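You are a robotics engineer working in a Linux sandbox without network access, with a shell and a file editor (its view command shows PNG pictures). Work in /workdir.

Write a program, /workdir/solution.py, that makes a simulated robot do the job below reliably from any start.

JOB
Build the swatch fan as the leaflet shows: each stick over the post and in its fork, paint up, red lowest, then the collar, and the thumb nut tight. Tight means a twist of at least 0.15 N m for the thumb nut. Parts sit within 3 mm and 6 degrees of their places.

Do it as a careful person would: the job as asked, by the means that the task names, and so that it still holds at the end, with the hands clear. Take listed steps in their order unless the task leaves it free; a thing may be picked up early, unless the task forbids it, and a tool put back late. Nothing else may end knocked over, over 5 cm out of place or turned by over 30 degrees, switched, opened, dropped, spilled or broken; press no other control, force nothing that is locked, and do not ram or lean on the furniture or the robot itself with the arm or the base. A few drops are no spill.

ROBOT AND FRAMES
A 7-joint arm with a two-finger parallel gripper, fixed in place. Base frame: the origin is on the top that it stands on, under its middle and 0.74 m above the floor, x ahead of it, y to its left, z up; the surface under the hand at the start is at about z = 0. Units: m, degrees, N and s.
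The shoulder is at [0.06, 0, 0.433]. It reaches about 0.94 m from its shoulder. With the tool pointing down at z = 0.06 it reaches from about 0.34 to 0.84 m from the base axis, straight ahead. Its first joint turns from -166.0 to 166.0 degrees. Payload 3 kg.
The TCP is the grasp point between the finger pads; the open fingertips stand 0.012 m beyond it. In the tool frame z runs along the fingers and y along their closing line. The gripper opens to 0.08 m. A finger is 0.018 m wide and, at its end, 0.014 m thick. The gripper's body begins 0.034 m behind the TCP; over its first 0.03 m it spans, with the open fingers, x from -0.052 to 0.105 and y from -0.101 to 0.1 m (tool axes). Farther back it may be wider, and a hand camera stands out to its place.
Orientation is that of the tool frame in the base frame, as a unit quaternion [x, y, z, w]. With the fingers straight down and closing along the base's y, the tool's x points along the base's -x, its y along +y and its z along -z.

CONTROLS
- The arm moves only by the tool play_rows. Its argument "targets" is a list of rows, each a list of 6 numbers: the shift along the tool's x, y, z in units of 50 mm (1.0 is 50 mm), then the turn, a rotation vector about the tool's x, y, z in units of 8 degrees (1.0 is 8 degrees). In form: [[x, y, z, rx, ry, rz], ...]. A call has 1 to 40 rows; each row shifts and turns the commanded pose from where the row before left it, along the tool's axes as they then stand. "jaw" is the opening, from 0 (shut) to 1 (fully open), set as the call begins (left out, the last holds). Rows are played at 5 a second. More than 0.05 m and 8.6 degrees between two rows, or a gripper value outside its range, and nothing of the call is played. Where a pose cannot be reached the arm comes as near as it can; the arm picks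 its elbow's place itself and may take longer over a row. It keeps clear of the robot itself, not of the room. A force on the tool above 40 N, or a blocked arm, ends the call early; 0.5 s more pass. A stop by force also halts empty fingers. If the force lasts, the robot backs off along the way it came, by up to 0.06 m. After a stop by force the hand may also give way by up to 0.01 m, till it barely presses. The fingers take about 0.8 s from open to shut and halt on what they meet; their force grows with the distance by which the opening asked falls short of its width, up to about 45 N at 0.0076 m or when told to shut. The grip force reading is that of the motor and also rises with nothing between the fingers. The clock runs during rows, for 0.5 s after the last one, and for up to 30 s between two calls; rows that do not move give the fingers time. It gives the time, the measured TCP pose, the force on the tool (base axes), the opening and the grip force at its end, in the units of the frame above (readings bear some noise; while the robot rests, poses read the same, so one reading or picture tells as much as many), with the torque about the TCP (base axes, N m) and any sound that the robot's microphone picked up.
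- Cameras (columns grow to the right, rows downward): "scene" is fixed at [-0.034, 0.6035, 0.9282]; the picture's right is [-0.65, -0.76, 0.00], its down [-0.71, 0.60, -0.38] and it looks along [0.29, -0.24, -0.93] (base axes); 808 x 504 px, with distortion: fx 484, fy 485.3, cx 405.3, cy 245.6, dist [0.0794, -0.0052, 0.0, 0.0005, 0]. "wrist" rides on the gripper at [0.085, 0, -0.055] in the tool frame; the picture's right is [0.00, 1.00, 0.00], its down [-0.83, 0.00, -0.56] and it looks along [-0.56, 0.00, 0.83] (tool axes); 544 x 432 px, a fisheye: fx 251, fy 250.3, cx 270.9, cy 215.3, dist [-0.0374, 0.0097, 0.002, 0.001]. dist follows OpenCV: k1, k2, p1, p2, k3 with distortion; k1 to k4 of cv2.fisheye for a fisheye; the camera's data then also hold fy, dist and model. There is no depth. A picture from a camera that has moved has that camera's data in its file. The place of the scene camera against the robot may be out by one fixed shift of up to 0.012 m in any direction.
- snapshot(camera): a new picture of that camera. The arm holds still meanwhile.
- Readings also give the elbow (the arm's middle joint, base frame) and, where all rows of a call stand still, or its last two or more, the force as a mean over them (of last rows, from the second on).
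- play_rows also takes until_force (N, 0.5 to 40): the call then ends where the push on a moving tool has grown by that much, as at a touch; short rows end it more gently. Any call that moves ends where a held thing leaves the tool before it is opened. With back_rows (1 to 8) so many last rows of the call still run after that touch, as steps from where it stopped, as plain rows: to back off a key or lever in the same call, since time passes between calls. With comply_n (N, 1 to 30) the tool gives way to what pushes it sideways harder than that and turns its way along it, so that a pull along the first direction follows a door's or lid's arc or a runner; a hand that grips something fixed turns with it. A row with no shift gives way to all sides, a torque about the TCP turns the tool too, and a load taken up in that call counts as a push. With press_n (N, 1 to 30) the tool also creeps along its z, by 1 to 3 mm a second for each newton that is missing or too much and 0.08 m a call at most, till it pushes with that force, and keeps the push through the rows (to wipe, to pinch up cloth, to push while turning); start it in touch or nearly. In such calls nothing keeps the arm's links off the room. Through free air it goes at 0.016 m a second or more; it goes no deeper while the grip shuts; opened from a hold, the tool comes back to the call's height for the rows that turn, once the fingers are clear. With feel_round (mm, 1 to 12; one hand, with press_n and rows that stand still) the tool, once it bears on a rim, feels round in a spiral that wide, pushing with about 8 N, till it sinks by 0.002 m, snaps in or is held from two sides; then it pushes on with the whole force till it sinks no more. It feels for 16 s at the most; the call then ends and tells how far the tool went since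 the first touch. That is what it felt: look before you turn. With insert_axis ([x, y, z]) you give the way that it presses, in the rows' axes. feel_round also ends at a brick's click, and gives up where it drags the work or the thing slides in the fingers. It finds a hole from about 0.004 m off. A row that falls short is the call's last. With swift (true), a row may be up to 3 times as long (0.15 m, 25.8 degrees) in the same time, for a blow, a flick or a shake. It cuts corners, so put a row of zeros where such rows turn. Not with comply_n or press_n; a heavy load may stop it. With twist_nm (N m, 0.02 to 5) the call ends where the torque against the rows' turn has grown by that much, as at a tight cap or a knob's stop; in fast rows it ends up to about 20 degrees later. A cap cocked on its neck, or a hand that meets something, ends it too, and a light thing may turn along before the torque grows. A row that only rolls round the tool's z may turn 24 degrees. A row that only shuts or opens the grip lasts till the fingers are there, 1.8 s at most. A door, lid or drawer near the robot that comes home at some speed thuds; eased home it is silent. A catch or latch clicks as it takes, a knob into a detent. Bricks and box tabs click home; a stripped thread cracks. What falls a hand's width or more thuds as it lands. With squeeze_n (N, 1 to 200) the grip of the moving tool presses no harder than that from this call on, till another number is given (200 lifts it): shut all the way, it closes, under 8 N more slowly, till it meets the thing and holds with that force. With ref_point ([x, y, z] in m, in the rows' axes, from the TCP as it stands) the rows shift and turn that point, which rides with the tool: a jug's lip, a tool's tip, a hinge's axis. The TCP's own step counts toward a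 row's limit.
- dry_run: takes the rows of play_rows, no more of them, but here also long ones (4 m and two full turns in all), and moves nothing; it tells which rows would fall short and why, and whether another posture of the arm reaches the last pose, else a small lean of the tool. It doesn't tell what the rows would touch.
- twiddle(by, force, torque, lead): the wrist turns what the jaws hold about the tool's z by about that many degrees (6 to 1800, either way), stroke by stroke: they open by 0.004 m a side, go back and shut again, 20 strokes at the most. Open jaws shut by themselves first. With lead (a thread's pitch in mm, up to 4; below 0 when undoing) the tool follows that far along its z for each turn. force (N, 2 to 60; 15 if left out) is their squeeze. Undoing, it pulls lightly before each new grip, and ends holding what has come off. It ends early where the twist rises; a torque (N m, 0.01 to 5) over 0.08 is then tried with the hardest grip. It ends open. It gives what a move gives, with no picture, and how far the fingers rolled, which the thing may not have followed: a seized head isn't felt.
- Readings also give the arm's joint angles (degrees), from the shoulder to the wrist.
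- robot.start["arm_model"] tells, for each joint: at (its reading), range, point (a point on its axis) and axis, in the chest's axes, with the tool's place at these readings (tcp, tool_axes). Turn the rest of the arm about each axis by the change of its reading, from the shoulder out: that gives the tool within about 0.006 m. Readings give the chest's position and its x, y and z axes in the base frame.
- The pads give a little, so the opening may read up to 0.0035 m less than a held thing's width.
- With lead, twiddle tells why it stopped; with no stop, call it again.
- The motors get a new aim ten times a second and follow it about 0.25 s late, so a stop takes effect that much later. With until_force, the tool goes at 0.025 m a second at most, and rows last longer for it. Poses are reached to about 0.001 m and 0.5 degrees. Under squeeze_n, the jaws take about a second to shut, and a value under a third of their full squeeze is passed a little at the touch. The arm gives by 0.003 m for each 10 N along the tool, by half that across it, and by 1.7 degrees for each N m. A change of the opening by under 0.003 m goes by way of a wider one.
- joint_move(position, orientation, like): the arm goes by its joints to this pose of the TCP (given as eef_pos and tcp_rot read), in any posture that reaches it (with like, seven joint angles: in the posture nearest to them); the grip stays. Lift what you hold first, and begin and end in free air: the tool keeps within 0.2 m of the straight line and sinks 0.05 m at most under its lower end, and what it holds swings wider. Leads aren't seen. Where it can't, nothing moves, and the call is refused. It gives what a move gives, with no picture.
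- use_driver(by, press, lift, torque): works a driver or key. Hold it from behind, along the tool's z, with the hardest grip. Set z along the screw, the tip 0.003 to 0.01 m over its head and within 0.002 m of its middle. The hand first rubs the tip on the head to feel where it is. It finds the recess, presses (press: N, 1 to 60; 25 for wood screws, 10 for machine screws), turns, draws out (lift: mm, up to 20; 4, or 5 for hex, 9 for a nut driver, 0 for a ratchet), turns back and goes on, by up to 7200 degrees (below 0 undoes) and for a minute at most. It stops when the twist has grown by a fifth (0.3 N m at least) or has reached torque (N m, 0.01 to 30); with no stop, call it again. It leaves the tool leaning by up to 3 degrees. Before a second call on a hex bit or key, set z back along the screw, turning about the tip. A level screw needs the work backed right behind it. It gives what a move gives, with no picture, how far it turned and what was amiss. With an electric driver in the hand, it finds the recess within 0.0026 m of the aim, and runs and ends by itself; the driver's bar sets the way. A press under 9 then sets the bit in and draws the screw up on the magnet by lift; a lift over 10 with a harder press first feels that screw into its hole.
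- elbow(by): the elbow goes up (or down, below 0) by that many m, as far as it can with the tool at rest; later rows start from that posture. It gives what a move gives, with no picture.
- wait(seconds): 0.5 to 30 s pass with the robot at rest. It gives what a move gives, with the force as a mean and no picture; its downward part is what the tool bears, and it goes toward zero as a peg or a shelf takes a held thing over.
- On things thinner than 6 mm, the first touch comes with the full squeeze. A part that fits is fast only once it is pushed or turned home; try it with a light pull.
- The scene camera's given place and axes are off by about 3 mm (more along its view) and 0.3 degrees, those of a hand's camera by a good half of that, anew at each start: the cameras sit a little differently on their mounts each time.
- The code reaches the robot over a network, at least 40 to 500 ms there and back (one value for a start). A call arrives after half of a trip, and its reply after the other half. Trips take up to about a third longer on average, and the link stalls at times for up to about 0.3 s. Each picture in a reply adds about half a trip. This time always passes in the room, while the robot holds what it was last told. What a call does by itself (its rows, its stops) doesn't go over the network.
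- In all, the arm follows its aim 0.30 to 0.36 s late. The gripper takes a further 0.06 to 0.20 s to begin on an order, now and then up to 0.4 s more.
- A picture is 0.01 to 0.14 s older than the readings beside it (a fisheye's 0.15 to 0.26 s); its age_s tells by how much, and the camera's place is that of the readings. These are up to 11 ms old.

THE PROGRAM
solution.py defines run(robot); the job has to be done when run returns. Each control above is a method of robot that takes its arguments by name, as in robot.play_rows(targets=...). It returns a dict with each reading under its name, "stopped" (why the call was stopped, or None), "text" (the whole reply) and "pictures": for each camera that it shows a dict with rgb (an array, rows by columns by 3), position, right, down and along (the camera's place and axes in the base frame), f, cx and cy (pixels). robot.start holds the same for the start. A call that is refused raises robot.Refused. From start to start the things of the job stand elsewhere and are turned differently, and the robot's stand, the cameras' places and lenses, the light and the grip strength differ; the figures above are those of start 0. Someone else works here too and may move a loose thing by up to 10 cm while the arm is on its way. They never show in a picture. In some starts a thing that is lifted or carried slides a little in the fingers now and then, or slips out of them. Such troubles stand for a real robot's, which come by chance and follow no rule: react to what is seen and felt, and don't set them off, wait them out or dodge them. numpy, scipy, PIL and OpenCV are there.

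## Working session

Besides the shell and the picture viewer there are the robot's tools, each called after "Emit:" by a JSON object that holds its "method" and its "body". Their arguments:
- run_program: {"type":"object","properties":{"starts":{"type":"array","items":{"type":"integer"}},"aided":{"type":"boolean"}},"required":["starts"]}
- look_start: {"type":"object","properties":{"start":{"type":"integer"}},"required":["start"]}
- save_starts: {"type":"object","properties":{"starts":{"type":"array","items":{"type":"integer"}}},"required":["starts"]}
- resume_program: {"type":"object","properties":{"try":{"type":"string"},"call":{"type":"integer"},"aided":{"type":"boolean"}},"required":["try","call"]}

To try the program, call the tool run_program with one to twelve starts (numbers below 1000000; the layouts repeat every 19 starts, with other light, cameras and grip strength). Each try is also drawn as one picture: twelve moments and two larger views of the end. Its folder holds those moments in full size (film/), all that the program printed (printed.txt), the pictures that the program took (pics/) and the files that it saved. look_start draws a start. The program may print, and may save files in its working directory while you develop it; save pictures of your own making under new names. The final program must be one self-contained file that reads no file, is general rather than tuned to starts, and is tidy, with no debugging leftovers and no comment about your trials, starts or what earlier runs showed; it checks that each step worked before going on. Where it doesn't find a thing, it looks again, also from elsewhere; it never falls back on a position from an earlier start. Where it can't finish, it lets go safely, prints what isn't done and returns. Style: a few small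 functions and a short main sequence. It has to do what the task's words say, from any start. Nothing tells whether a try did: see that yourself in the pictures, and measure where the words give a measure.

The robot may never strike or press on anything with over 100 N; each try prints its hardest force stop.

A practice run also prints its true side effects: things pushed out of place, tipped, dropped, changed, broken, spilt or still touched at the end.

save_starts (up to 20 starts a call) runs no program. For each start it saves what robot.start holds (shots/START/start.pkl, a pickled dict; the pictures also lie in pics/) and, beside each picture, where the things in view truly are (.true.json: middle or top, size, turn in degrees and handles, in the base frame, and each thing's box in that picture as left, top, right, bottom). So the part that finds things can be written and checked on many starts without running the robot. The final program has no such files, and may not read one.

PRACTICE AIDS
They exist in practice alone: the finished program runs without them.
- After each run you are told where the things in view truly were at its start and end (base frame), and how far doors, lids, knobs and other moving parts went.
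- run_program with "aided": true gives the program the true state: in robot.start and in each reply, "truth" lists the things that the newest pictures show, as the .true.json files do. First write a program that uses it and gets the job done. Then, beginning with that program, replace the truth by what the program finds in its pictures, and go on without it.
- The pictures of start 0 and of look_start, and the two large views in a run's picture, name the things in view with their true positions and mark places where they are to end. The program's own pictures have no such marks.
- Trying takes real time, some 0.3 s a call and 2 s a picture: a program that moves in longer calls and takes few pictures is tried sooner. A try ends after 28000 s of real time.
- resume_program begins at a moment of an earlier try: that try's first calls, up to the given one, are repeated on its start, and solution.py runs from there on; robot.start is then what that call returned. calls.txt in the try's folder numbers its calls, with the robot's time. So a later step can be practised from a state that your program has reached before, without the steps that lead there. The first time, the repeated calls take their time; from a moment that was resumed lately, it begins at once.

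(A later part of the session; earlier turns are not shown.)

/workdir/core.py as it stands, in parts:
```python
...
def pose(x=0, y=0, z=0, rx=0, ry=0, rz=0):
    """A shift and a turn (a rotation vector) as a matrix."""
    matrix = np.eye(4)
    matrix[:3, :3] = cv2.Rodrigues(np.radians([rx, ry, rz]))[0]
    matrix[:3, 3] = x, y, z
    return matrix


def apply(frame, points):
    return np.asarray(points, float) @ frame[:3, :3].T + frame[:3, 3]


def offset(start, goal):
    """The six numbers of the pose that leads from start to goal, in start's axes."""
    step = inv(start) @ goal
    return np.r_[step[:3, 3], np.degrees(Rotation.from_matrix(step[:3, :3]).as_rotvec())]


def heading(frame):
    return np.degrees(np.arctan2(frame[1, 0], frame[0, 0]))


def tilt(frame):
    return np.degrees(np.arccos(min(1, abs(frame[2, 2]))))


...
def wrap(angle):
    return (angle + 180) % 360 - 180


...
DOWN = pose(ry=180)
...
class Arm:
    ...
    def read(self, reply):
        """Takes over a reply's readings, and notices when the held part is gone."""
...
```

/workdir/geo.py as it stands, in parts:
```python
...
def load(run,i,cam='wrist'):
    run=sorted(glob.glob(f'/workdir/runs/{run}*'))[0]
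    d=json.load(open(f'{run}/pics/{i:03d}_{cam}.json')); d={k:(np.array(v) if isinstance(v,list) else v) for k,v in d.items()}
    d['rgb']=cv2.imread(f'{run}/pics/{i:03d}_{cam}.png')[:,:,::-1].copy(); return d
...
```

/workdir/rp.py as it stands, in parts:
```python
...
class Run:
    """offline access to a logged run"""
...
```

```bash
cd /workdir && cat > n5.py <<'E'
from rp import *
import re,os
from multiprocessing import Pool
def TP(r):
    T=pose(*np.multiply(r['eef_pos'],1000));T[:3,:3]=Rotation.from_quat(r['tcp_rot']).as_matrix();return T
def one(n):
    r=Run(n);T=open(r.dir+'/log.txt').read();B=r.bench.board
    I=[i for i,t in r.txt.items() if 'start_thread play 14' in t and 'comply' in t]
    if len(I)!=1 or 'rose to the torque' not in T: return
    i=I[0];pre,post=T.split('\n%d '%i)
    arr=lambda s:np.array(s.split(),float)
    H=[arr(m) for m in re.findall(r"in_hand \('thumb nut', '\[([^]]*)\]",pre)][-2:]
    place=B@pose(*arr(re.findall(r"first_free \('thumb nut', 'place', '\[([^]]*)\]",pre)[-1]))
    k=[j for j,t in r.txt.items() if j<i and "'jaw': 0.0}" in t][-1]
    g0=offset(TP(r.log[k][2])@DOWN,place)
    sh=arr(re.findall(r"track_stand .*'\[([^]]*)\]",pre)[-1]);sc=arr(re.findall(r"seat_error .*'stand', '\[([^]]*)\]",pre)[-1]);sa=arr(re.findall(r"track_stand .*'\[([^]]*)\]",post)[0])
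    c=arr(re.search(r"> calibrate \('\[([^]]*)\]",T)[1])
    t0,t1=TP(r.log[i-1][2])@DOWN,TP(r.log[i+1][2])@DOWN
    g=apply(inv(t1)@B,(sa[0]-.5,sa[1]+.2,66))
    return np.r_[int(n[9:]),wrap(heading(t0)-heading(B)),g0[0],H[0][0],H[1][0],g[0],H[1][1],g[1],sh[:2]-sc[:2],sa[:2]-sc[:2]]
names=[os.path.basename(d) for a in sys.argv[1:] for d in sorted(glob.glob(f'runs/{a}*'))]
with Pool(2) as p: R=np.array([x for x in p.map(one,names) if x is not None])
np.set_printoptions(precision=1);print('start head | x: aimed held hover true | y: hover true | hoverstand-collarstand | drift');print(R)
np.set_printoptions(precision=2);E=R[:,2:5]-R[:,5:6];print(E.mean(0),E.std(0),(R[:,6]-R[:,7]).mean(),(R[:,6]-R[:,7]).std(),R[:,8:].mean(0),R[:,8:].std(0))
E
python3 n5.py 017 019 022 025
```

```text
start head | x: aimed held hover true | y: hover true | hoverstand-collarstand | drift
[[  38.   179.9    0.5    0.9    1.7    1.7    0.8   -0.5   -0.3    0.4    0.6    1. ]
 [  39.   180.     0.1   -0.5    0.4    0.    -0.5    0.8   -0.3   -0.1   -1.3   -1.4]
 [  40.  -179.7   -0.8   -1.6   -1.2   -1.7   -0.    -0.2   -0.8   -0.1   -0.5   -0.8]
 [  41.  -179.9   -0.2    1.1    1.6    1.     0.7    0.3   -0.2    0.1    0.2    0.3]
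 [  45.  -179.7    0.6    1.2    1.9    1.4    0.6    0.7   -0.7   -0.4   -0.7    0.4]
 [  47.   179.8   -0.6   -0.4   -0.    -1.6   -1.1   -1.4   -0.1    0.4    0.3   -0.6]
 [  52.  -179.9    0.2    0.5    0.9    0.7    0.3   -0.9    0.1    0.2    0.8    0. ]
 [  55.  -179.     0.5   -0.4   -0.2   -1.6   -1.3   -0.7   -0.8    0.5   -0.9   -2. ]
 [  57.  -179.1   -0.1   -0.2    0.7    0.6   -0.1    1.    -0.4   -0.1   -0.6    0.1]
 [  60.   179.8    0.2   -0.6   -0.4    0.2   -1.    -0.9   -0.4    0.1   -0.3   -0.8]
 [  79.   179.8    0.4    0.2    0.7    0.     0.3    0.1   -0.8    0.4   -0.6   -0.5]
 [  98.  -180.     0.2    1.     2.3    2.5    0.9   -0.    -0.7   -0.3   -0.3    1. ]
 [1008.   179.9    0.     0.4    0.9    0.3   -0.8    0.1   -0.2    0.2   -0.8   -1.2]
 [2020.  -179.9    0.3    1.4    1.6    1.1    0.8    0.4   -0.1    0.2    0.5    0.3]
 [2021.   179.8   -0.9   -0.5   -0.    -0.4   -0.7   -0.5   -0.4    0.4    0.1   -1.1]
 [2023.   179.9   -0.2   -0.1    0.1   -1.3   -0.8   -0.4   -0.2    0.3    0.2   -1.1]
 [2030.   180.    -0.4    0.5   -1.7   -0.4   -0.1   -1.1   -0.9    0.2   -0.2    0.2]
 [2035.  -179.8    0.2   -1.3   -0.3   -1.2   -0.2   -0.7   -0.7    0.6   -0.5   -0.5]
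 [3004.   179.8    0.7    2.5    2.9    2.6    0.     0.4   -0.6    0.3   -0.2    0.3]
 [3005.  -179.8   -0.5   -1.    -0.4   -1.1   -0.1    0.    -0.9   -0.4   -1.    -1.1]
 [3006.  -179.8    0.4    0.7    0.9   -0.    -0.7    0.4   -0.6    0.3   -0.2   -0.7]
 [3009.   180.     0.5    0.5    0.8    1.4   -0.6   -0.6   -0.4    0.3   -0.6   -0.5]
 [3010.  -179.7   -0.     0.3    1.4    1.8    0.8    0.6   -0.4    0.    -0.3    0.5]
 [3012.  -179.9   -0.3   -0.5   -0.     0.1   -0.8   -0.7   -0.1    0.1    0.2   -0.1]
 [3013.  -179.5    0.4    1.9    1.8    2.3    1.     0.3    0.    -0.2   -0.6    1.2]
 [3014.  -179.4   -0.5   -0.6   -0.1   -2.2   -0.9   -0.6   -0.6    0.1    0.3   -0.7]
 [3023.   179.6   -0.4   -1.1   -0.7    0.4   -1.3   -1.3   -0.5    0.5   -0.6   -0.1]
 [3024.  -179.6   -0.2   -1.9   -1.4   -0.1   -0.7   -0.6   -0.7    0.2   -1.2   -1.6]
 [3042.  -180.    -0.1    0.5    0.8    0.4    0.7    0.2   -0.3    0.    -0.4   -0.3]]
[-0.23 -0.14  0.28] [1.07 0.86 0.81] 0.032464473565548886 0.6478672904530336 [-0.45  0.14 -0.3  -0.34] [0.28 0.26 0.52 0.79]
```

```bash
cd /workdir && cat > n6.py <<'E'
from rp import *
def TP(r):
    T=pose(*np.multiply(r['eef_pos'],1000));T[:3,:3]=Rotation.from_quat(r['tcp_rot']).as_matrix();return T
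R=[]
for d in [d for a in sys.argv[1:] for d in sorted(glob.glob(f'runs/{a}*'))]:
    L=pickle.load(open(d+'/log.pkl','rb'))
    for i,(n,k,r) in enumerate(L):
        if 'ref_point' in k:
            a,b=TP(L[i-1][2]),TP(r);p=np.multiply(k['ref_point'],1000);F=a@DOWN@pose(rz=180)
            dt=F[:3,:3].T@(b-a)[:3,3];dn=F[:3,:3].T@(apply(b,p)-apply(a,p))
            R.append(np.r_[int(d[14:]),bool(L[i+1][2]['stopped']),(dt-dn)[:2],dt[:2],(F[:3,:3].T@r['contact_force'])[:2],tilt(b)])
R=np.array(R);np.set_printoptions(precision=1);print('start engaged | planned tcp shift | real tcp shift | force | tilt');print(R[R[:,0]!=1009])
for j in (0,1): print(np.polyfit(R[:,2+j],R[:,4+j],1).round(2).tolist())
E
python3 n6.py 022 025
```

```text
start engaged | planned tcp shift | real tcp shift | force | tilt
[[2014.     0.    -1.6   -1.6   -2.2   -1.3   -1.     2.     0.3]
 [2014.     0.    -1.7   -1.6   -1.1   -1.3    0.3    0.5    0.5]
 [2014.     1.    -1.7   -1.6   -0.3   -0.2    3.    -0.5    0.3]
 [2020.     1.    -0.6   -2.3    0.2   -1.8    0.1    4.4    0.8]
 [2021.     1.    -0.7    0.7   -0.2   -0.2   -0.9   -2.7    0.3]
 [2023.     1.    -1.1    0.4   -0.9    1.1   -0.1   -2.2    1.1]
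 [2030.     1.     1.3    1.6    0.6    0.8   -0.8    1.     0.7]
 [2032.     0.    -1.7   -2.1   -2.3   -2.3   -0.2   -0.2    0.9]
 [2032.     0.    -1.7   -2.    -1.6   -2.     1.4   -0.7    1.2]
 [2032.     1.    -1.7   -2.    -1.5   -1.7   -1.7   -1.     1.1]
 [2035.     1.    -0.     0.3   -0.7   -0.3   -2.5   -1.7    1.1]
 [3002.     0.    -1.4    0.5   -1.8    0.3   -0.2    0.9    1.2]
 [3002.     1.    -1.5    0.3   -1.9   -2.1   -1.2   -4.     1.8]
 [3004.     1.    -2.6   -2.9   -2.9   -2.1    0.1    0.5    1.2]
 [3005.     1.     0.1    0.3    0.5    0.4    1.6   -1.3    0.8]
 [3006.     1.    -1.7   -0.4   -0.6   -0.9    2.5    1.6    0.3]
 [3009.     1.    -1.3   -0.2   -1.1   -1.3   -1.6   -0.7    0.3]
 [3010.     1.    -0.4   -2.1   -1.    -1.8    0.2    3.1    0.5]
 [3012.     1.    -0.7    0.7   -1.3    0.4   -1.7    0.5    0.2]
 [3013.     1.    -0.8   -2.8   -1.6   -1.7    1.5    2.8    0.6]
 [3014.     1.    -0.8    0.8    1.4    1.3    2.4    0.1    0.9]
 [3023.     1.    -0.5    1.8   -2.1   -0.2    0.    -0.     0.3]
 [3024.     1.     0.7    1.9   -0.5   -1.9   -0.4   -1.     0.3]
 [3042.     1.     0.2   -1.2   -0.3   -0.4    1.5    5.     1.1]]
[0.7, -0.32]
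[0.46, -0.53]
```

```bash
cd /workdir && cp core.py solution.py && cp core.py /tmp/core_026.py && python3 - <<'E'
import ast,re
s=open('solution.py').read();t=ast.parse(s)
names=[n.name for n in ast.walk(t) if isinstance(n,(ast.FunctionDef,ast.ClassDef))]+[x.id for n in t.body if isinstance(n,ast.Assign) for g in n.targets for x in ast.walk(g) if isinstance(x,ast.Name)]
print('unused:',[n for n in names if len(re.findall(r'\b%s\b'%n,s))<2])
print('longest:',sorted(((n.end_lineno-n.lineno+1,n.name) for n in ast.walk(t) if isinstance(n,ast.FunctionDef)))[-4:],len(s.split('\n')))
print([l for l in s.split('\n') if '#' in l and '-----' not in l])
E
```

```text
unused: []
longest: [(20, 'install'), (23, 'edges'), (23, 'guesses'), (30, 'fit')] 858
['# An outline has a row for each edge point: x, y, the outward normal, the height of the edge,', '# its height where its wall faces the camera (either may be NaN: no edge then), and its kind.', 'TIGHT = 0.25  # N m', "# seat: its place in the stand's frame; hold: the TCP's height over its underside in a good grip;", '# proof: the share of its outline that has to show before it counts as found']
```

Emit:
{"method": "run_program", "body": {"starts": [4009,4010,4011,4012,4014,4016,4018,4022,4023,4024,4026,4027]}}

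```text
start 4009: the program ran to its end; ended at 657 s after 319 calls; force stops 0; side effects: none; picture: runs/026_start4009/film.png
truly, at the start (base frame, m): red swatch stick middle [0.276, 0.193, 0.021], turned -90.0 degrees; orange swatch stick middle [0.276, 0.641, 0.021], turned -90.0 degrees; yellow swatch stick middle [0.276, 0.285, 0.021], turned -90.0 degrees; green swatch stick middle [0.276, 0.733, 0.021], turned -90.0 degrees; teal swatch stick middle [0.276, 0.147, 0.021], turned -90.0 degrees; blue swatch stick middle [0.276, 0.595, 0.021], turned -90.0 degrees; purple swatch stick middle [0.276, 0.687, 0.021], turned -90.0 degrees; pink swatch stick middle [0.276, 0.239, 0.021], turned -90.0 degrees; gold collar middle [0.142, 0.637, 0.01], turned -76.0 degrees; thumb nut middle [0.104, 0.369, 0.013], turned -5.0 degrees; black work board middle [0.265, 0.44, 0.009], turned -90.0 degrees; swatch stand middle [0.31, 0.44, 0.037], turned -90.0 degrees
truly, at the end (base frame, m): red swatch stick middle [0.291, 0.496, 0.039], turned -20.0 degrees; orange swatch stick middle [0.309, 0.486, 0.041], turned -39.0 degrees; yellow swatch stick middle [0.322, 0.469, 0.044], turned -59.0 degrees; green swatch stick middle [0.33, 0.45, 0.046], turned -79.0 degrees; teal swatch stick middle [0.33, 0.428, 0.048], turned -99.0 degrees; blue swatch stick middle [0.323, 0.409, 0.051], turned -119.0 degrees; purple swatch stick middle [0.31, 0.392, 0.053], turned -140.0 degrees; pink swatch stick middle [0.291, 0.381, 0.056], turned -160.0 degrees; thumb nut middle [0.27, 0.438, 0.072], turned 5.0 degrees; swatch stand middle [0.31, 0.439, 0.037], turned -89.0 degrees; black work board middle [0.265, 0.44, 0.009], turned -90.0 degrees; leaflet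 middle [0.539, 0.405, 0.133], turned -89.0 degrees
The fan is built and the thumb nut is tight.

start 4010: the program ran to its end; ended at 695 s after 318 calls; force stops 0; side effects: none; picture: runs/026_start4010/film.png
truly, at the start (base frame, m): red swatch stick middle [0.326, 0.243, 0.021], turned -90.0 degrees; orange swatch stick middle [0.326, 0.691, 0.021], turned -90.0 degrees; yellow swatch stick middle [0.326, 0.335, 0.021], turned -90.0 degrees; green swatch stick middle [0.326, 0.783, 0.021], turned -90.0 degrees; teal swatch stick middle [0.326, 0.197, 0.021], turned -90.0 degrees; blue swatch stick middle [0.326, 0.645, 0.021], turned -90.0 degrees; purple swatch stick middle [0.326, 0.737, 0.021], turned -90.0 degrees; pink swatch stick middle [0.326, 0.289, 0.021], turned -90.0 degrees; gold collar middle [0.318, 0.272, 0.01], turned -160.0 degrees; thumb nut middle [0.206, 0.532, 0.015], turned -97.0 degrees; black work board middle [0.315, 0.49, 0.009], turned -90.0 degrees; swatch stand middle [0.36, 0.49, 0.037], turned -90.0 degrees; leaflet middle [0.595, 0.475, 0.133], turned -89.0 degrees
truly, at the end (base frame, m): red swatch stick middle [0.339, 0.545, 0.039], turned -19.0 degrees; orange swatch stick middle [0.357, 0.534, 0.041], turned -39.0 degrees; yellow swatch stick middle [0.371, 0.518, 0.044], turned -59.0 degrees; green swatch stick middle [0.379, 0.499, 0.046], turned -79.0 degrees; teal swatch stick middle [0.379, 0.477, 0.048], turned -99.0 degrees; blue swatch stick middle [0.373, 0.457, 0.051], turned -119.0 degrees; purple swatch stick middle [0.358, 0.441, 0.053], turned -139.0 degrees; pink swatch stick middle [0.34, 0.43, 0.056], turned -159.0 degrees; gold collar middle [0.318, 0.487, 0.06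], turned -157.0 degrees; thumb nut middle [0.319, 0.487, 0.072], turned -100.0 degrees; swatch stand middle [0.359, 0.487, 0.037], turned -89.0 degrees; black work board middle [0.315, 0.49, 0.009], turned -90.0 degrees; leaflet middle [0.595, 0.475, 0.133], turned -89.0 degrees
The fan is built and the thumb nut is tight.

start 4011: the program ran to its end; ended at 638 s after 345 calls; force stops 0; side effects: none; picture: runs/026_start4011/film.png
truly, at the start (base frame, m): red swatch stick middle [0.243, -0.276, 0.021], turned 180.0 degrees; orange swatch stick middle [0.691, -0.276, 0.021], turned 180.0 degrees; yellow swatch stick middle [0.335, -0.276, 0.021], turned 180.0 degrees; green swatch stick middle [0.783, -0.276, 0.021], turned 180.0 degrees; teal swatch stick middle [0.197, -0.276, 0.021], turned 180.0 degrees; blue swatch stick middle [0.645, -0.276, 0.021], turned 180.0 degrees; purple swatch stick middle [0.737, -0.276, 0.021], turned 180.0 degrees; pink swatch stick middle [0.289, -0.276, 0.021], turned 180.0 degrees; gold collar middle [0.25, -0.191, 0.01], turned -33.0 degrees; thumb nut middle [0.372, -0.106, 0.014], turned 144.0 degrees; pink towel middle [0.021, -0.312, 0.027], its own corners [[0.113, -0.26, 0.003], [0.018, -0.349, 0.003], [-0.066, -0.232, 0.006], [0.134, -0.368, 0.003]], 21% lying open; leaflet middle [0.424, -0.539, 0.133], turned 178.0 degrees
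truly, at the end (base frame, m): red swatch stick middle [0.547, -0.29, 0.039], turned -110.0 degrees; orange swatch stick middle [0.537, -0.309, 0.041], turned -130.0 degrees; yellow swatch stick middle [0.52, -0.323, 0.044], turned -150.0 degrees; green swatch stick middle [0.501, -0.33, 0.046], turned -170.0 degrees; teal swatch stick middle [0.479, -0.329, 0.048], turned 170.0 degrees; blue swatch stick middle [0.459, -0.323, 0.051], turned 150.0 degrees; purple swatch stick middle [0.443, -0.309, 0.053], turned 130.0 degrees; pink swatch stick middle [0.432, -0.29, 0.056], turned 110.0 degrees; thumb nut middle [0.49, -0.27, 0.072], turned 167.0 degrees; swatch stand middle [0.49, -0.31, 0.037], turned 180.0 degrees; black work board middle [0.49, -0.265, 0.009], turned 180.0 degrees; leaflet middle [0.424, -0.539, 0.133], turned 178.0 degrees
teal stick: it slipped out of the fingers; trying again
thumb nut: it slipped out of the fingers; trying again
The fan is built and the thumb nut is tight.

start 4012: the program ran to its end; ended at 651 s after 335 calls; force stops 0; side effects: none; picture: runs/026_start4012/film.png
truly, at the start (base frame, m): red swatch stick middle [0.143, -0.276, 0.021], turned 180.0 degrees; orange swatch stick middle [0.591, -0.276, 0.021], turned 180.0 degrees; yellow swatch stick middle [0.235, -0.276, 0.021], turned 180.0 degrees; green swatch stick middle [0.683, -0.276, 0.021], turned 180.0 degrees; teal swatch stick middle [0.097, -0.276, 0.021], turned 180.0 degrees; blue swatch stick middle [0.545, -0.276, 0.021], turned 180.0 degrees; purple swatch stick middle [0.637, -0.276, 0.021], turned 180.0 degrees; pink swatch stick middle [0.189, -0.276, 0.021], turned 180.0 degrees; gold collar middle [0.756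, -0.227, 0.004], turned -70.0 degrees; thumb nut middle [0.476, -0.168, 0.015], turned 40.0 degrees; leaflet middle [0.343, -0.542, 0.133], turned -178.0 degrees; swatch stand middle [0.39, -0.31, 0.037], turned 180.0 degrees; black work board middle [0.39, -0.265, 0.009], turned 180.0 degrees
truly, at the end (base frame, m): red swatch stick middle [0.447, -0.29, 0.039], turned -110.0 degrees; orange swatch stick middle [0.437, -0.308, 0.041], turned -129.0 degrees; yellow swatch stick middle [0.42, -0.322, 0.044], turned -150.0 degrees; green swatch stick middle [0.4, -0.329, 0.046], turned -170.0 degrees; teal swatch stick middle [0.379, -0.33, 0.048], turned 170.0 degrees; blue swatch stick middle [0.359, -0.322, 0.051], turned 150.0 degrees; purple swatch stick middle [0.343, -0.308, 0.053], turned 130.0 degrees; pink swatch stick middle [0.333, -0.29, 0.056], turned 110.0 degrees; thumb nut middle [0.39, -0.269, 0.072], turned 52.0 degrees; swatch stand middle [0.39, -0.309, 0.037], turned -180.0 degrees; black work board middle [0.39, -0.265, 0.009], turned 180.0 degrees; leaflet middle [0.343, -0.542, 0.133], turned -178.0 degrees
The fan is built and the thumb nut is tight.

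start 4014: the program ran to its end; ended at 557 s after 312 calls; force stops 0; side effects: none; picture: runs/026_start4014/film.png
truly, at the start (base frame, m): red swatch stick middle [0.402, -0.059, 0.021], turned -135.0 degrees; orange swatch stick middle [0.719, 0.258, 0.021], turned -135.0 degrees; yellow swatch stick middle [0.467, 0.006, 0.021], turned -135.0 degrees; green swatch stick middle [0.784, 0.323, 0.021], turned -135.0 degrees; teal swatch stick middle [0.37, -0.091, 0.021], turned -135.0 degrees; blue swatch stick middle [0.687, 0.225, 0.021], turned -135.0 degrees; purple swatch stick middle [0.752, 0.29, 0.021], turned -135.0 degrees; pink swatch stick middle [0.435, -0.026, 0.021], turned -135.0 degrees; gold collar middle [0.398, 0.06, 0.01], turned -92.0 degrees; thumb nut middle [0.301, -0.008, 0.015], turned -150.0 degrees
truly, at the end (base frame, m): red swatch stick middle [0.629, 0.146, 0.039], turned -65.0 degrees; orange swatch stick middle [0.634, 0.126, 0.041], turned -85.0 degrees; yellow swatch stick middle [0.632, 0.105, 0.044], turned -105.0 degrees; green swatch stick middle [0.623, 0.085, 0.046], turned -126.0 degrees; teal swatch stick middle [0.608, 0.07, 0.048], turned -144.0 degrees; blue swatch stick middle [0.588, 0.061, 0.051], turned -165.0 degrees; purple swatch stick middle [0.568, 0.06, 0.053], turned 175.0 degrees; pink swatch stick middle [0.547, 0.065, 0.056], turned 155.0 degrees; thumb nut middle [0.573, 0.12, 0.072], turned -138.0 degrees; swatch stand middle [0.601, 0.092, 0.037], turned -135.0 degrees; black work board middle [0.569, 0.124, 0.009], turned -135.0 degrees; leaflet middle [0.752, -0.083, 0.133], turned -135.0 degrees
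The fan is built and the thumb nut is tight.

start 4016: the program ran to its end; ended at 668 s after 305 calls; force stops 0; side effects: none; picture: runs/026_start4016/film.png
truly, at the start (base frame, m): red swatch stick middle [0.402, -0.059, 0.021], turned -135.0 degrees; orange swatch stick middle [0.719, 0.258, 0.021], turned -135.0 degrees; yellow swatch stick middle [0.467, 0.006, 0.021], turned -135.0 degrees; green swatch stick middle [0.784, 0.323, 0.021], turned -135.0 degrees; teal swatch stick middle [0.37, -0.091, 0.021], turned -135.0 degrees; blue swatch stick middle [0.687, 0.225, 0.021], turned -135.0 degrees; purple swatch stick middle [0.752, 0.29, 0.021], turned -135.0 degrees; pink swatch stick middle [0.435, -0.026, 0.021], turned -135.0 degrees; gold collar middle [0.404, 0.083, 0.01], turned 151.0 degrees; thumb nut middle [0.476, 0.265, 0.012], turned -151.0 degrees; swatch stand middle [0.601, 0.092, 0.037], turned -135.0 degrees; black work board middle [0.569, 0.124, 0.009], turned -135.0 degrees; leaflet middle [0.778, -0.055, 0.133], turned -137.0 degrees
truly, at the end (base frame, m): red swatch stick middle [0.629, 0.146, 0.039], turned -65.0 degrees; orange swatch stick middle [0.634, 0.125, 0.041], turned -85.0 degrees; yellow swatch stick middle [0.631, 0.104, 0.044], turned -105.0 degrees; green swatch stick middle [0.623, 0.085, 0.046], turned -125.0 degrees; teal swatch stick middle [0.608, 0.07, 0.048], turned -145.0 degrees; blue swatch stick middle [0.589, 0.061, 0.051], turned -165.0 degrees; purple swatch stick middle [0.567, 0.059, 0.053], turned 175.0 degrees; pink swatch stick middle [0.547, 0.065, 0.056], turned 154.0 degrees; thumb nut middle [0.573, 0.121, 0.072], turned 165.0 degrees; swatch stand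 middle [0.601, 0.092, 0.037], turned -135.0 degrees; black work board middle [0.569, 0.124, 0.009], turned -135.0 degrees; leaflet middle [0.778, -0.055, 0.133], turned -137.0 degrees
The fan is built and the thumb nut is tight.

start 4018: the program ran to its end; ended at 562 s after 305 calls; force stops 0; side effects: none; picture: runs/026_start4018/film.png
truly, at the start (base frame, m): red swatch stick middle [0.326, 0.243, 0.021], turned -90.0 degrees; orange swatch stick middle [0.326, 0.691, 0.021], turned -90.0 degrees; yellow swatch stick middle [0.326, 0.335, 0.021], turned -90.0 degrees; green swatch stick middle [0.326, 0.783, 0.021], turned -90.0 degrees; teal swatch stick middle [0.326, 0.197, 0.021], turned -90.0 degrees; blue swatch stick middle [0.326, 0.645, 0.021], turned -90.0 degrees; purple swatch stick middle [0.326, 0.737, 0.021], turned -90.0 degrees; pink swatch stick middle [0.326, 0.289, 0.021], turned -90.0 degrees; gold collar middle [0.134, 0.43, 0.004], turned -21.0 degrees; thumb nut middle [0.219, 0.261, 0.015], turned 75.0 degrees; pink towel middle [0.362, 0.021, 0.027], its own corners [[0.31, 0.113, 0.003], [0.399, 0.018, 0.003], [0.282, -0.066, 0.006], [0.418, 0.134, 0.003]], 21% lying open; leaflet middle [0.595, 0.484, 0.133], turned -91.0 degrees
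truly, at the end (base frame, m): red swatch stick middle [0.339, 0.546, 0.039], turned -19.0 degrees; orange swatch stick middle [0.358, 0.535, 0.041], turned -39.0 degrees; yellow swatch stick middle [0.372, 0.52, 0.044], turned -59.0 degrees; green swatch stick middle [0.379, 0.5, 0.046], turned -79.0 degrees; teal swatch stick middle [0.379, 0.479, 0.048], turned -99.0 degrees; blue swatch stick middle [0.373, 0.459, 0.051], turned -119.0 degrees; purple swatch stick middle [0.359, 0.442, 0.053], turned -139.0 degrees; pink swatch stick middle [0.341, 0.432, 0.056], turned -160.0 degrees; thumb nut middle [0.319, 0.489, 0.072], turned 69.0 degrees; swatch stand middle [0.359, 0.489, 0.037], turned -89.0 degrees; black work board middle [0.315, 0.49, 0.009], turned -90.0 degrees; leaflet middle [0.595, 0.484, 0.133], turned -91.0 degrees
The fan is built and the thumb nut is tight.

start 4022: the program ran to its end; ended at 597 s after 285 calls; force stops 0; side effects: none; picture: runs/026_start4022/film.png
truly, at the start (base frame, m): red swatch stick middle [0.402, -0.059, 0.021], turned -135.0 degrees; orange swatch stick middle [0.719, 0.258, 0.021], turned -135.0 degrees; yellow swatch stick middle [0.467, 0.006, 0.021], turned -135.0 degrees; green swatch stick middle [0.784, 0.323, 0.021], turned -135.0 degrees; teal swatch stick middle [0.37, -0.091, 0.021], turned -135.0 degrees; blue swatch stick middle [0.687, 0.225, 0.021], turned -135.0 degrees; purple swatch stick middle [0.752, 0.29, 0.021], turned -135.0 degrees; pink swatch stick middle [0.435, -0.026, 0.021], turned -135.0 degrees; gold collar middle [0.358, -0.017, 0.01], turned 82.0 degrees; thumb nut middle [0.425, 0.159, 0.015], turned 76.0 degrees; black work board middle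 [0.569, 0.124, 0.009], turned -135.0 degrees; swatch stand middle [0.601, 0.092, 0.037], turned -135.0 degrees
truly, at the end (base frame, m): red swatch stick middle [0.628, 0.146, 0.039], turned -65.0 degrees; orange swatch stick middle [0.634, 0.126, 0.041], turned -85.0 degrees; yellow swatch stick middle [0.632, 0.105, 0.044], turned -105.0 degrees; green swatch stick middle [0.623, 0.085, 0.046], turned -125.0 degrees; teal swatch stick middle [0.607, 0.071, 0.048], turned -145.0 degrees; blue swatch stick middle [0.588, 0.061, 0.051], turned -165.0 degrees; purple swatch stick middle [0.568, 0.059, 0.053], turned 175.0 degrees; pink swatch stick middle [0.546, 0.065, 0.056], turned 155.0 degrees; thumb nut middle [0.572, 0.12, 0.072], turned 85.0 degrees; swatch stand middle [0.601, 0.092, 0.037], turned -135.0 degrees; black work board middle [0.569, 0.124, 0.009], turned -135.0 degrees; leaflet middle [0.754, -0.084, 0.133], turned -133.0 degrees
The fan is built and the thumb nut is tight.

start 4023: the program ran to its end; ended at 644 s after 304 calls; force stops 0; side effects: none; picture: runs/026_start4023/film.png
truly, at the start (base frame, m): red swatch stick middle [0.326, 0.143, 0.021], turned -90.0 degrees; orange swatch stick middle [0.326, 0.591, 0.021], turned -90.0 degrees; yellow swatch stick middle [0.326, 0.235, 0.021], turned -90.0 degrees; green swatch stick middle [0.326, 0.683, 0.021], turned -90.0 degrees; teal swatch stick middle [0.326, 0.097, 0.021], turned -90.0 degrees; blue swatch stick middle [0.326, 0.545, 0.021], turned -90.0 degrees; purple swatch stick middle [0.326, 0.637, 0.021], turned -90.0 degrees; pink swatch stick middle [0.326, 0.189, 0.021], turned -90.0 degrees; gold collar middle [0.424, 0.628,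 0.01], turned 64.0 degrees; thumb nut middle [0.186, 0.45, 0.015], turned 94.0 degrees; black work board middle [0.315, 0.39, 0.009], turned -90.0 degrees; swatch stand middle [0.36, 0.39, 0.037], turned -90.0 degrees; leaflet middle [0.592, 0.424, 0.133], turned -91.0 degrees
truly, at the end (base frame, m): red swatch stick middle [0.339, 0.446, 0.039], turned -19.0 degrees; orange swatch stick middle [0.358, 0.435, 0.041], turned -40.0 degrees; yellow swatch stick middle [0.371, 0.419, 0.044], turned -59.0 degrees; green swatch stick middle [0.378, 0.399, 0.046], turned -79.0 degrees; teal swatch stick middle [0.379, 0.378, 0.048], turned -99.0 degrees; blue swatch stick middle [0.371, 0.358, 0.051], turned -119.0 degrees; purple swatch stick middle [0.358, 0.342, 0.053], turned -139.0 degrees; pink swatch stick middle [0.34, 0.331, 0.056], turned -159.0 degrees; gold collar middle [0.319, 0.388, 0.06], turned 67.0 degrees; thumb nut middle [0.319, 0.388, 0.072], turned 103.0 degrees; swatch stand middle [0.359, 0.389, 0.037], turned -89.0 degrees; black work board middle [0.315, 0.39, 0.009], turned -90.0 degrees; leaflet middle [0.592, 0.424, 0.133], turned -91.0 degrees
thumb nut: it is no longer where it was; trying again
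The fan is built and the thumb nut is tight.

start 4024: the program ran to its end; ended at 541 s after 308 calls; force stops 0; side effects: none; picture: runs/026_start4024/film.png
truly, at the start (base frame, m): red swatch stick middle [0.402, -0.059, 0.021], turned -135.0 degrees; orange swatch stick middle [0.719, 0.258, 0.021], turned -135.0 degrees; yellow swatch stick middle [0.467, 0.006, 0.021], turned -135.0 degrees; green swatch stick middle [0.784, 0.323, 0.021], turned -135.0 degrees; teal swatch stick middle [0.37, -0.091, 0.021], turned -135.0 degrees; blue swatch stick middle [0.687, 0.225, 0.021], turned -135.0 degrees; purple swatch stick middle [0.752, 0.29, 0.021], turned -135.0 degrees; pink swatch stick middle [0.435, -0.026, 0.021], turned -135.0 degrees; gold collar middle [0.479, 0.196, 0.01], turned 41.0 degrees; thumb nut middle [0.515, 0.274, 0.015], turned 119.0 degrees; swatch stand middle [0.601, 0.092, 0.037], turned -135.0 degrees; black work board middle [0.569, 0.124, 0.009], turned -135.0 degrees; leaflet middle [0.763, -0.071, 0.133], turned -135.0 degrees
truly, at the end (base frame, m): red swatch stick middle [0.629, 0.147, 0.039], turned -65.0 degrees; orange swatch stick middle [0.635, 0.126, 0.041], turned -85.0 degrees; yellow swatch stick middle [0.632, 0.104, 0.044], turned -105.0 degrees; green swatch stick middle [0.623, 0.085, 0.046], turned -125.0 degrees; teal swatch stick middle [0.608, 0.071, 0.048], turned -145.0 degrees; blue swatch stick middle [0.589, 0.062, 0.051], turned -165.0 degrees; purple swatch stick middle [0.568, 0.06, 0.053], turned 174.0 degrees; pink swatch stick middle [0.547, 0.066, 0.056], turned 154.0 degrees; thumb nut middle [0.573, 0.12, 0.072], turned 63.0 degrees; swatch stand middle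 [0.602, 0.092, 0.037], turned -135.0 degrees; black work board middle [0.569, 0.124, 0.009], turned -135.0 degrees; leaflet middle [0.763, -0.071, 0.133], turned -135.0 degrees
thumb nut: it slipped out of the fingers; trying again
The fan is built and the thumb nut is tight.

start 4026: the program ran to its end; ended at 530 s after 294 calls; force stops 0; side effects: none; picture: runs/026_start4026/film.png
truly, at the start (base frame, m): red swatch stick middle [0.367, -0.023, 0.021], turned -135.0 degrees; orange swatch stick middle [0.684, 0.293, 0.021], turned -135.0 degrees; yellow swatch stick middle [0.432, 0.042, 0.021], turned -135.0 degrees; green swatch stick middle [0.749, 0.358, 0.021], turned -135.0 degrees; teal swatch stick middle [0.334, -0.056, 0.021], turned -135.0 degrees; blue swatch stick middle [0.651, 0.261, 0.021], turned -135.0 degrees; purple swatch stick middle [0.716, 0.326, 0.021], turned -135.0 degrees; pink swatch stick middle [0.4, 0.009, 0.021], turned -135.0 degrees; gold collar middle [0.48, -0.055, 0.01], turned 170.0 degrees; thumb nut middle [0.53, 0.31, 0.015], turned 139.0 degrees; pink towel middle [0.236, -0.206, 0.027], its own corners [[0.264, -0.104, 0.003], [0.26, -0.234, 0.003], [0.117, -0.211, 0.006], [0.355, -0.166, 0.003]], 21% lying open
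truly, at the end (base frame, m): red swatch stick middle [0.591, 0.182, 0.039], turned -64.0 degrees; orange swatch stick middle [0.597, 0.162, 0.041], turned -85.0 degrees; yellow swatch stick middle [0.594, 0.14, 0.044], turned -105.0 degrees; green swatch stick middle [0.586, 0.122, 0.046], turned -125.0 degrees; teal swatch stick middle [0.571, 0.106, 0.048], turned -145.0 degrees; blue swatch stick middle [0.552, 0.097, 0.051], turned -165.0 degrees; purple swatch stick middle [0.531, 0.095, 0.053], turned 175.0 degrees; pink swatch stick middle [0.511, 0.1, 0.056], turned 155.0 degrees; thumb nut middle [0.536, 0.156, 0.072], turned 168.0 degrees; swatch stand middle [0.564, 0.128, 0.037], turned -135.0 degrees; black work board middle [0.534, 0.159, 0.009], turned -135.0 degrees; leaflet middle [0.746, -0.021, 0.133], turned -136.0 degrees
The fan is built and the thumb nut is tight.

start 4027: the program ran to its end; ended at 593 s after 281 calls; force stops 0; side effects: none; picture: runs/026_start4027/film.png
truly, at the start (base frame, m): red swatch stick middle [0.326, 0.193, 0.021], turned -90.0 degrees; orange swatch stick middle [0.326, 0.641, 0.021], turned -90.0 degrees; yellow swatch stick middle [0.326, 0.285, 0.021], turned -90.0 degrees; green swatch stick middle [0.326, 0.733, 0.021], turned -90.0 degrees; teal swatch stick middle [0.326, 0.147, 0.021], turned -90.0 degrees; blue swatch stick middle [0.326, 0.595, 0.021], turned -90.0 degrees; purple swatch stick middle [0.326, 0.687, 0.021], turned -90.0 degrees; pink swatch stick middle [0.326, 0.239, 0.021], turned -90.0 degrees; gold collar middle [0.235, 0.295, 0.01], turned -20.0 degrees; thumb nut middle [0.167, 0.337, 0.015], turned 126.0 degrees; pink towel middle [0.362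, -0.029, 0.027], its own corners [[0.31, 0.063, 0.003], [0.399, -0.032, 0.003], [0.282, -0.116, 0.006], [0.418, 0.084, 0.003]], 21% lying open
truly, at the end (base frame, m): red swatch stick middle [0.341, 0.499, 0.039], turned -21.0 degrees; orange swatch stick middle [0.359, 0.488, 0.041], turned -41.0 degrees; yellow swatch stick middle [0.372, 0.472, 0.044], turned -61.0 degrees; green swatch stick middle [0.38, 0.452, 0.046], turned -81.0 degrees; teal swatch stick middle [0.379, 0.431, 0.048], turned -101.0 degrees; blue swatch stick middle [0.371, 0.411, 0.051], turned -121.0 degrees; purple swatch stick middle [0.357, 0.395, 0.053], turned -141.0 degrees; pink swatch stick middle [0.339, 0.384, 0.056], turned -161.0 degrees; thumb nut middle [0.319, 0.441, 0.072], turned 138.0 degrees; swatch stand middle [0.359, 0.441, 0.037], turned -91.0 degrees; black work board middle [0.315, 0.44, 0.009], turned -90.0 degrees; leaflet middle [0.592, 0.457, 0.133], turned -92.0 degrees
The fan is built and the thumb nut is tight.
```

```bash
cd /workdir && cmp core.py solution.py && echo same && wc -l solution.py && ls runs | tail -14 && python -c "import ast;ast.parse(open('solution.py').read())" && grep -n "open(\|imwrite\|truth\|pickle\|\.save" solution.py; cat runs/026_start4011/printed.txt | head -30; ls runs/026_start4011
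```

```text
same
857 solution.py
025_start3024
025_start3042
026_start4009
026_start4010
026_start4011
026_start4012
026_start4014
026_start4016
026_start4018
026_start4022
026_start4023
026_start4024
026_start4026
026_start4027
teal stick: it slipped out of the fingers; trying again
thumb nut: it slipped out of the fingers; trying again
The fan is built and the thumb nut is tight.
calls.txt
film
film.png
pics
printed.txt
solution.py
```

View /workdir/runs/026_start4011/film.png

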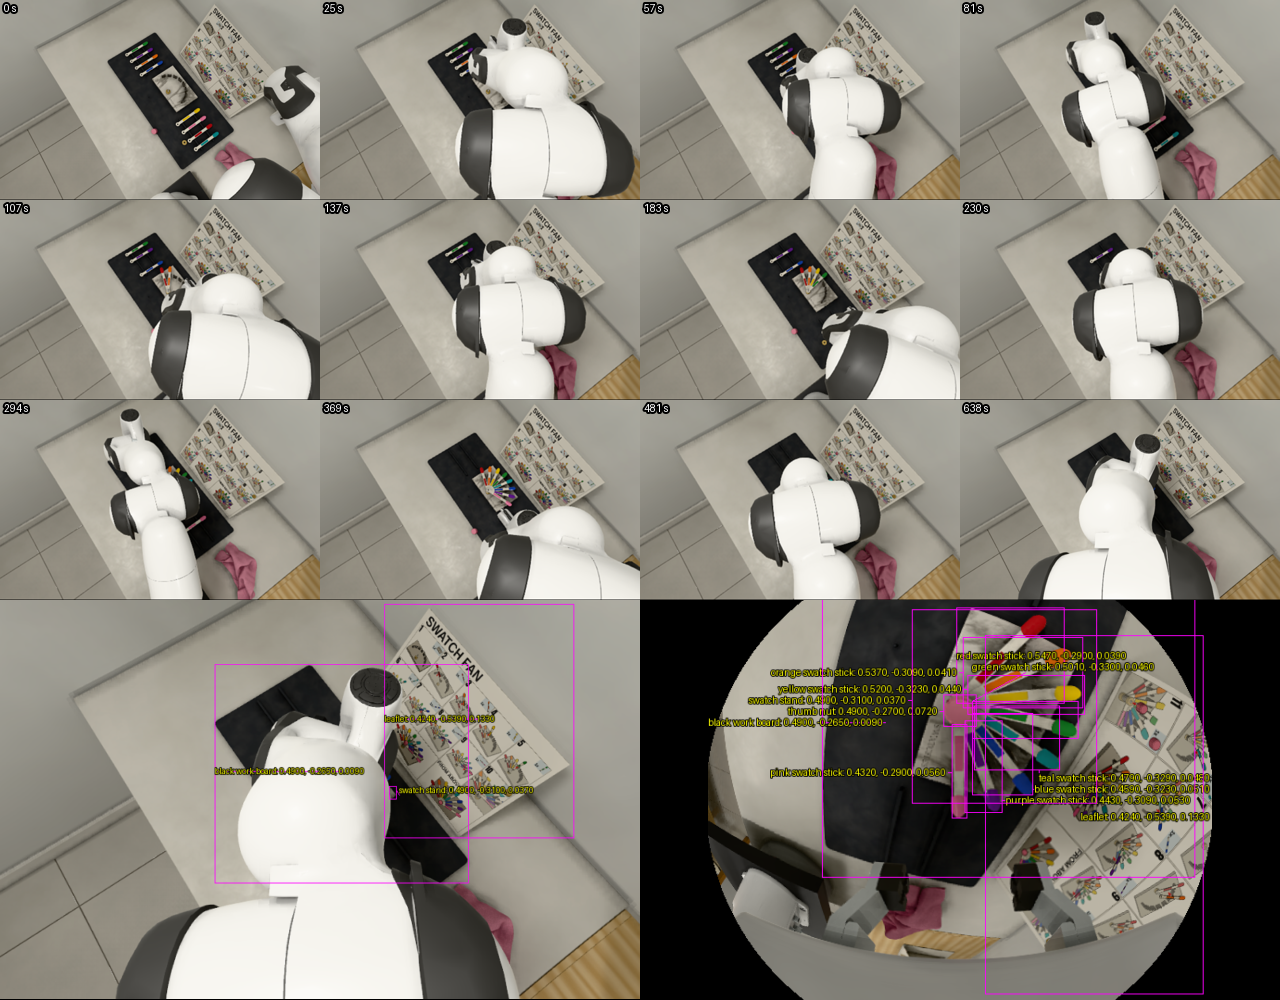

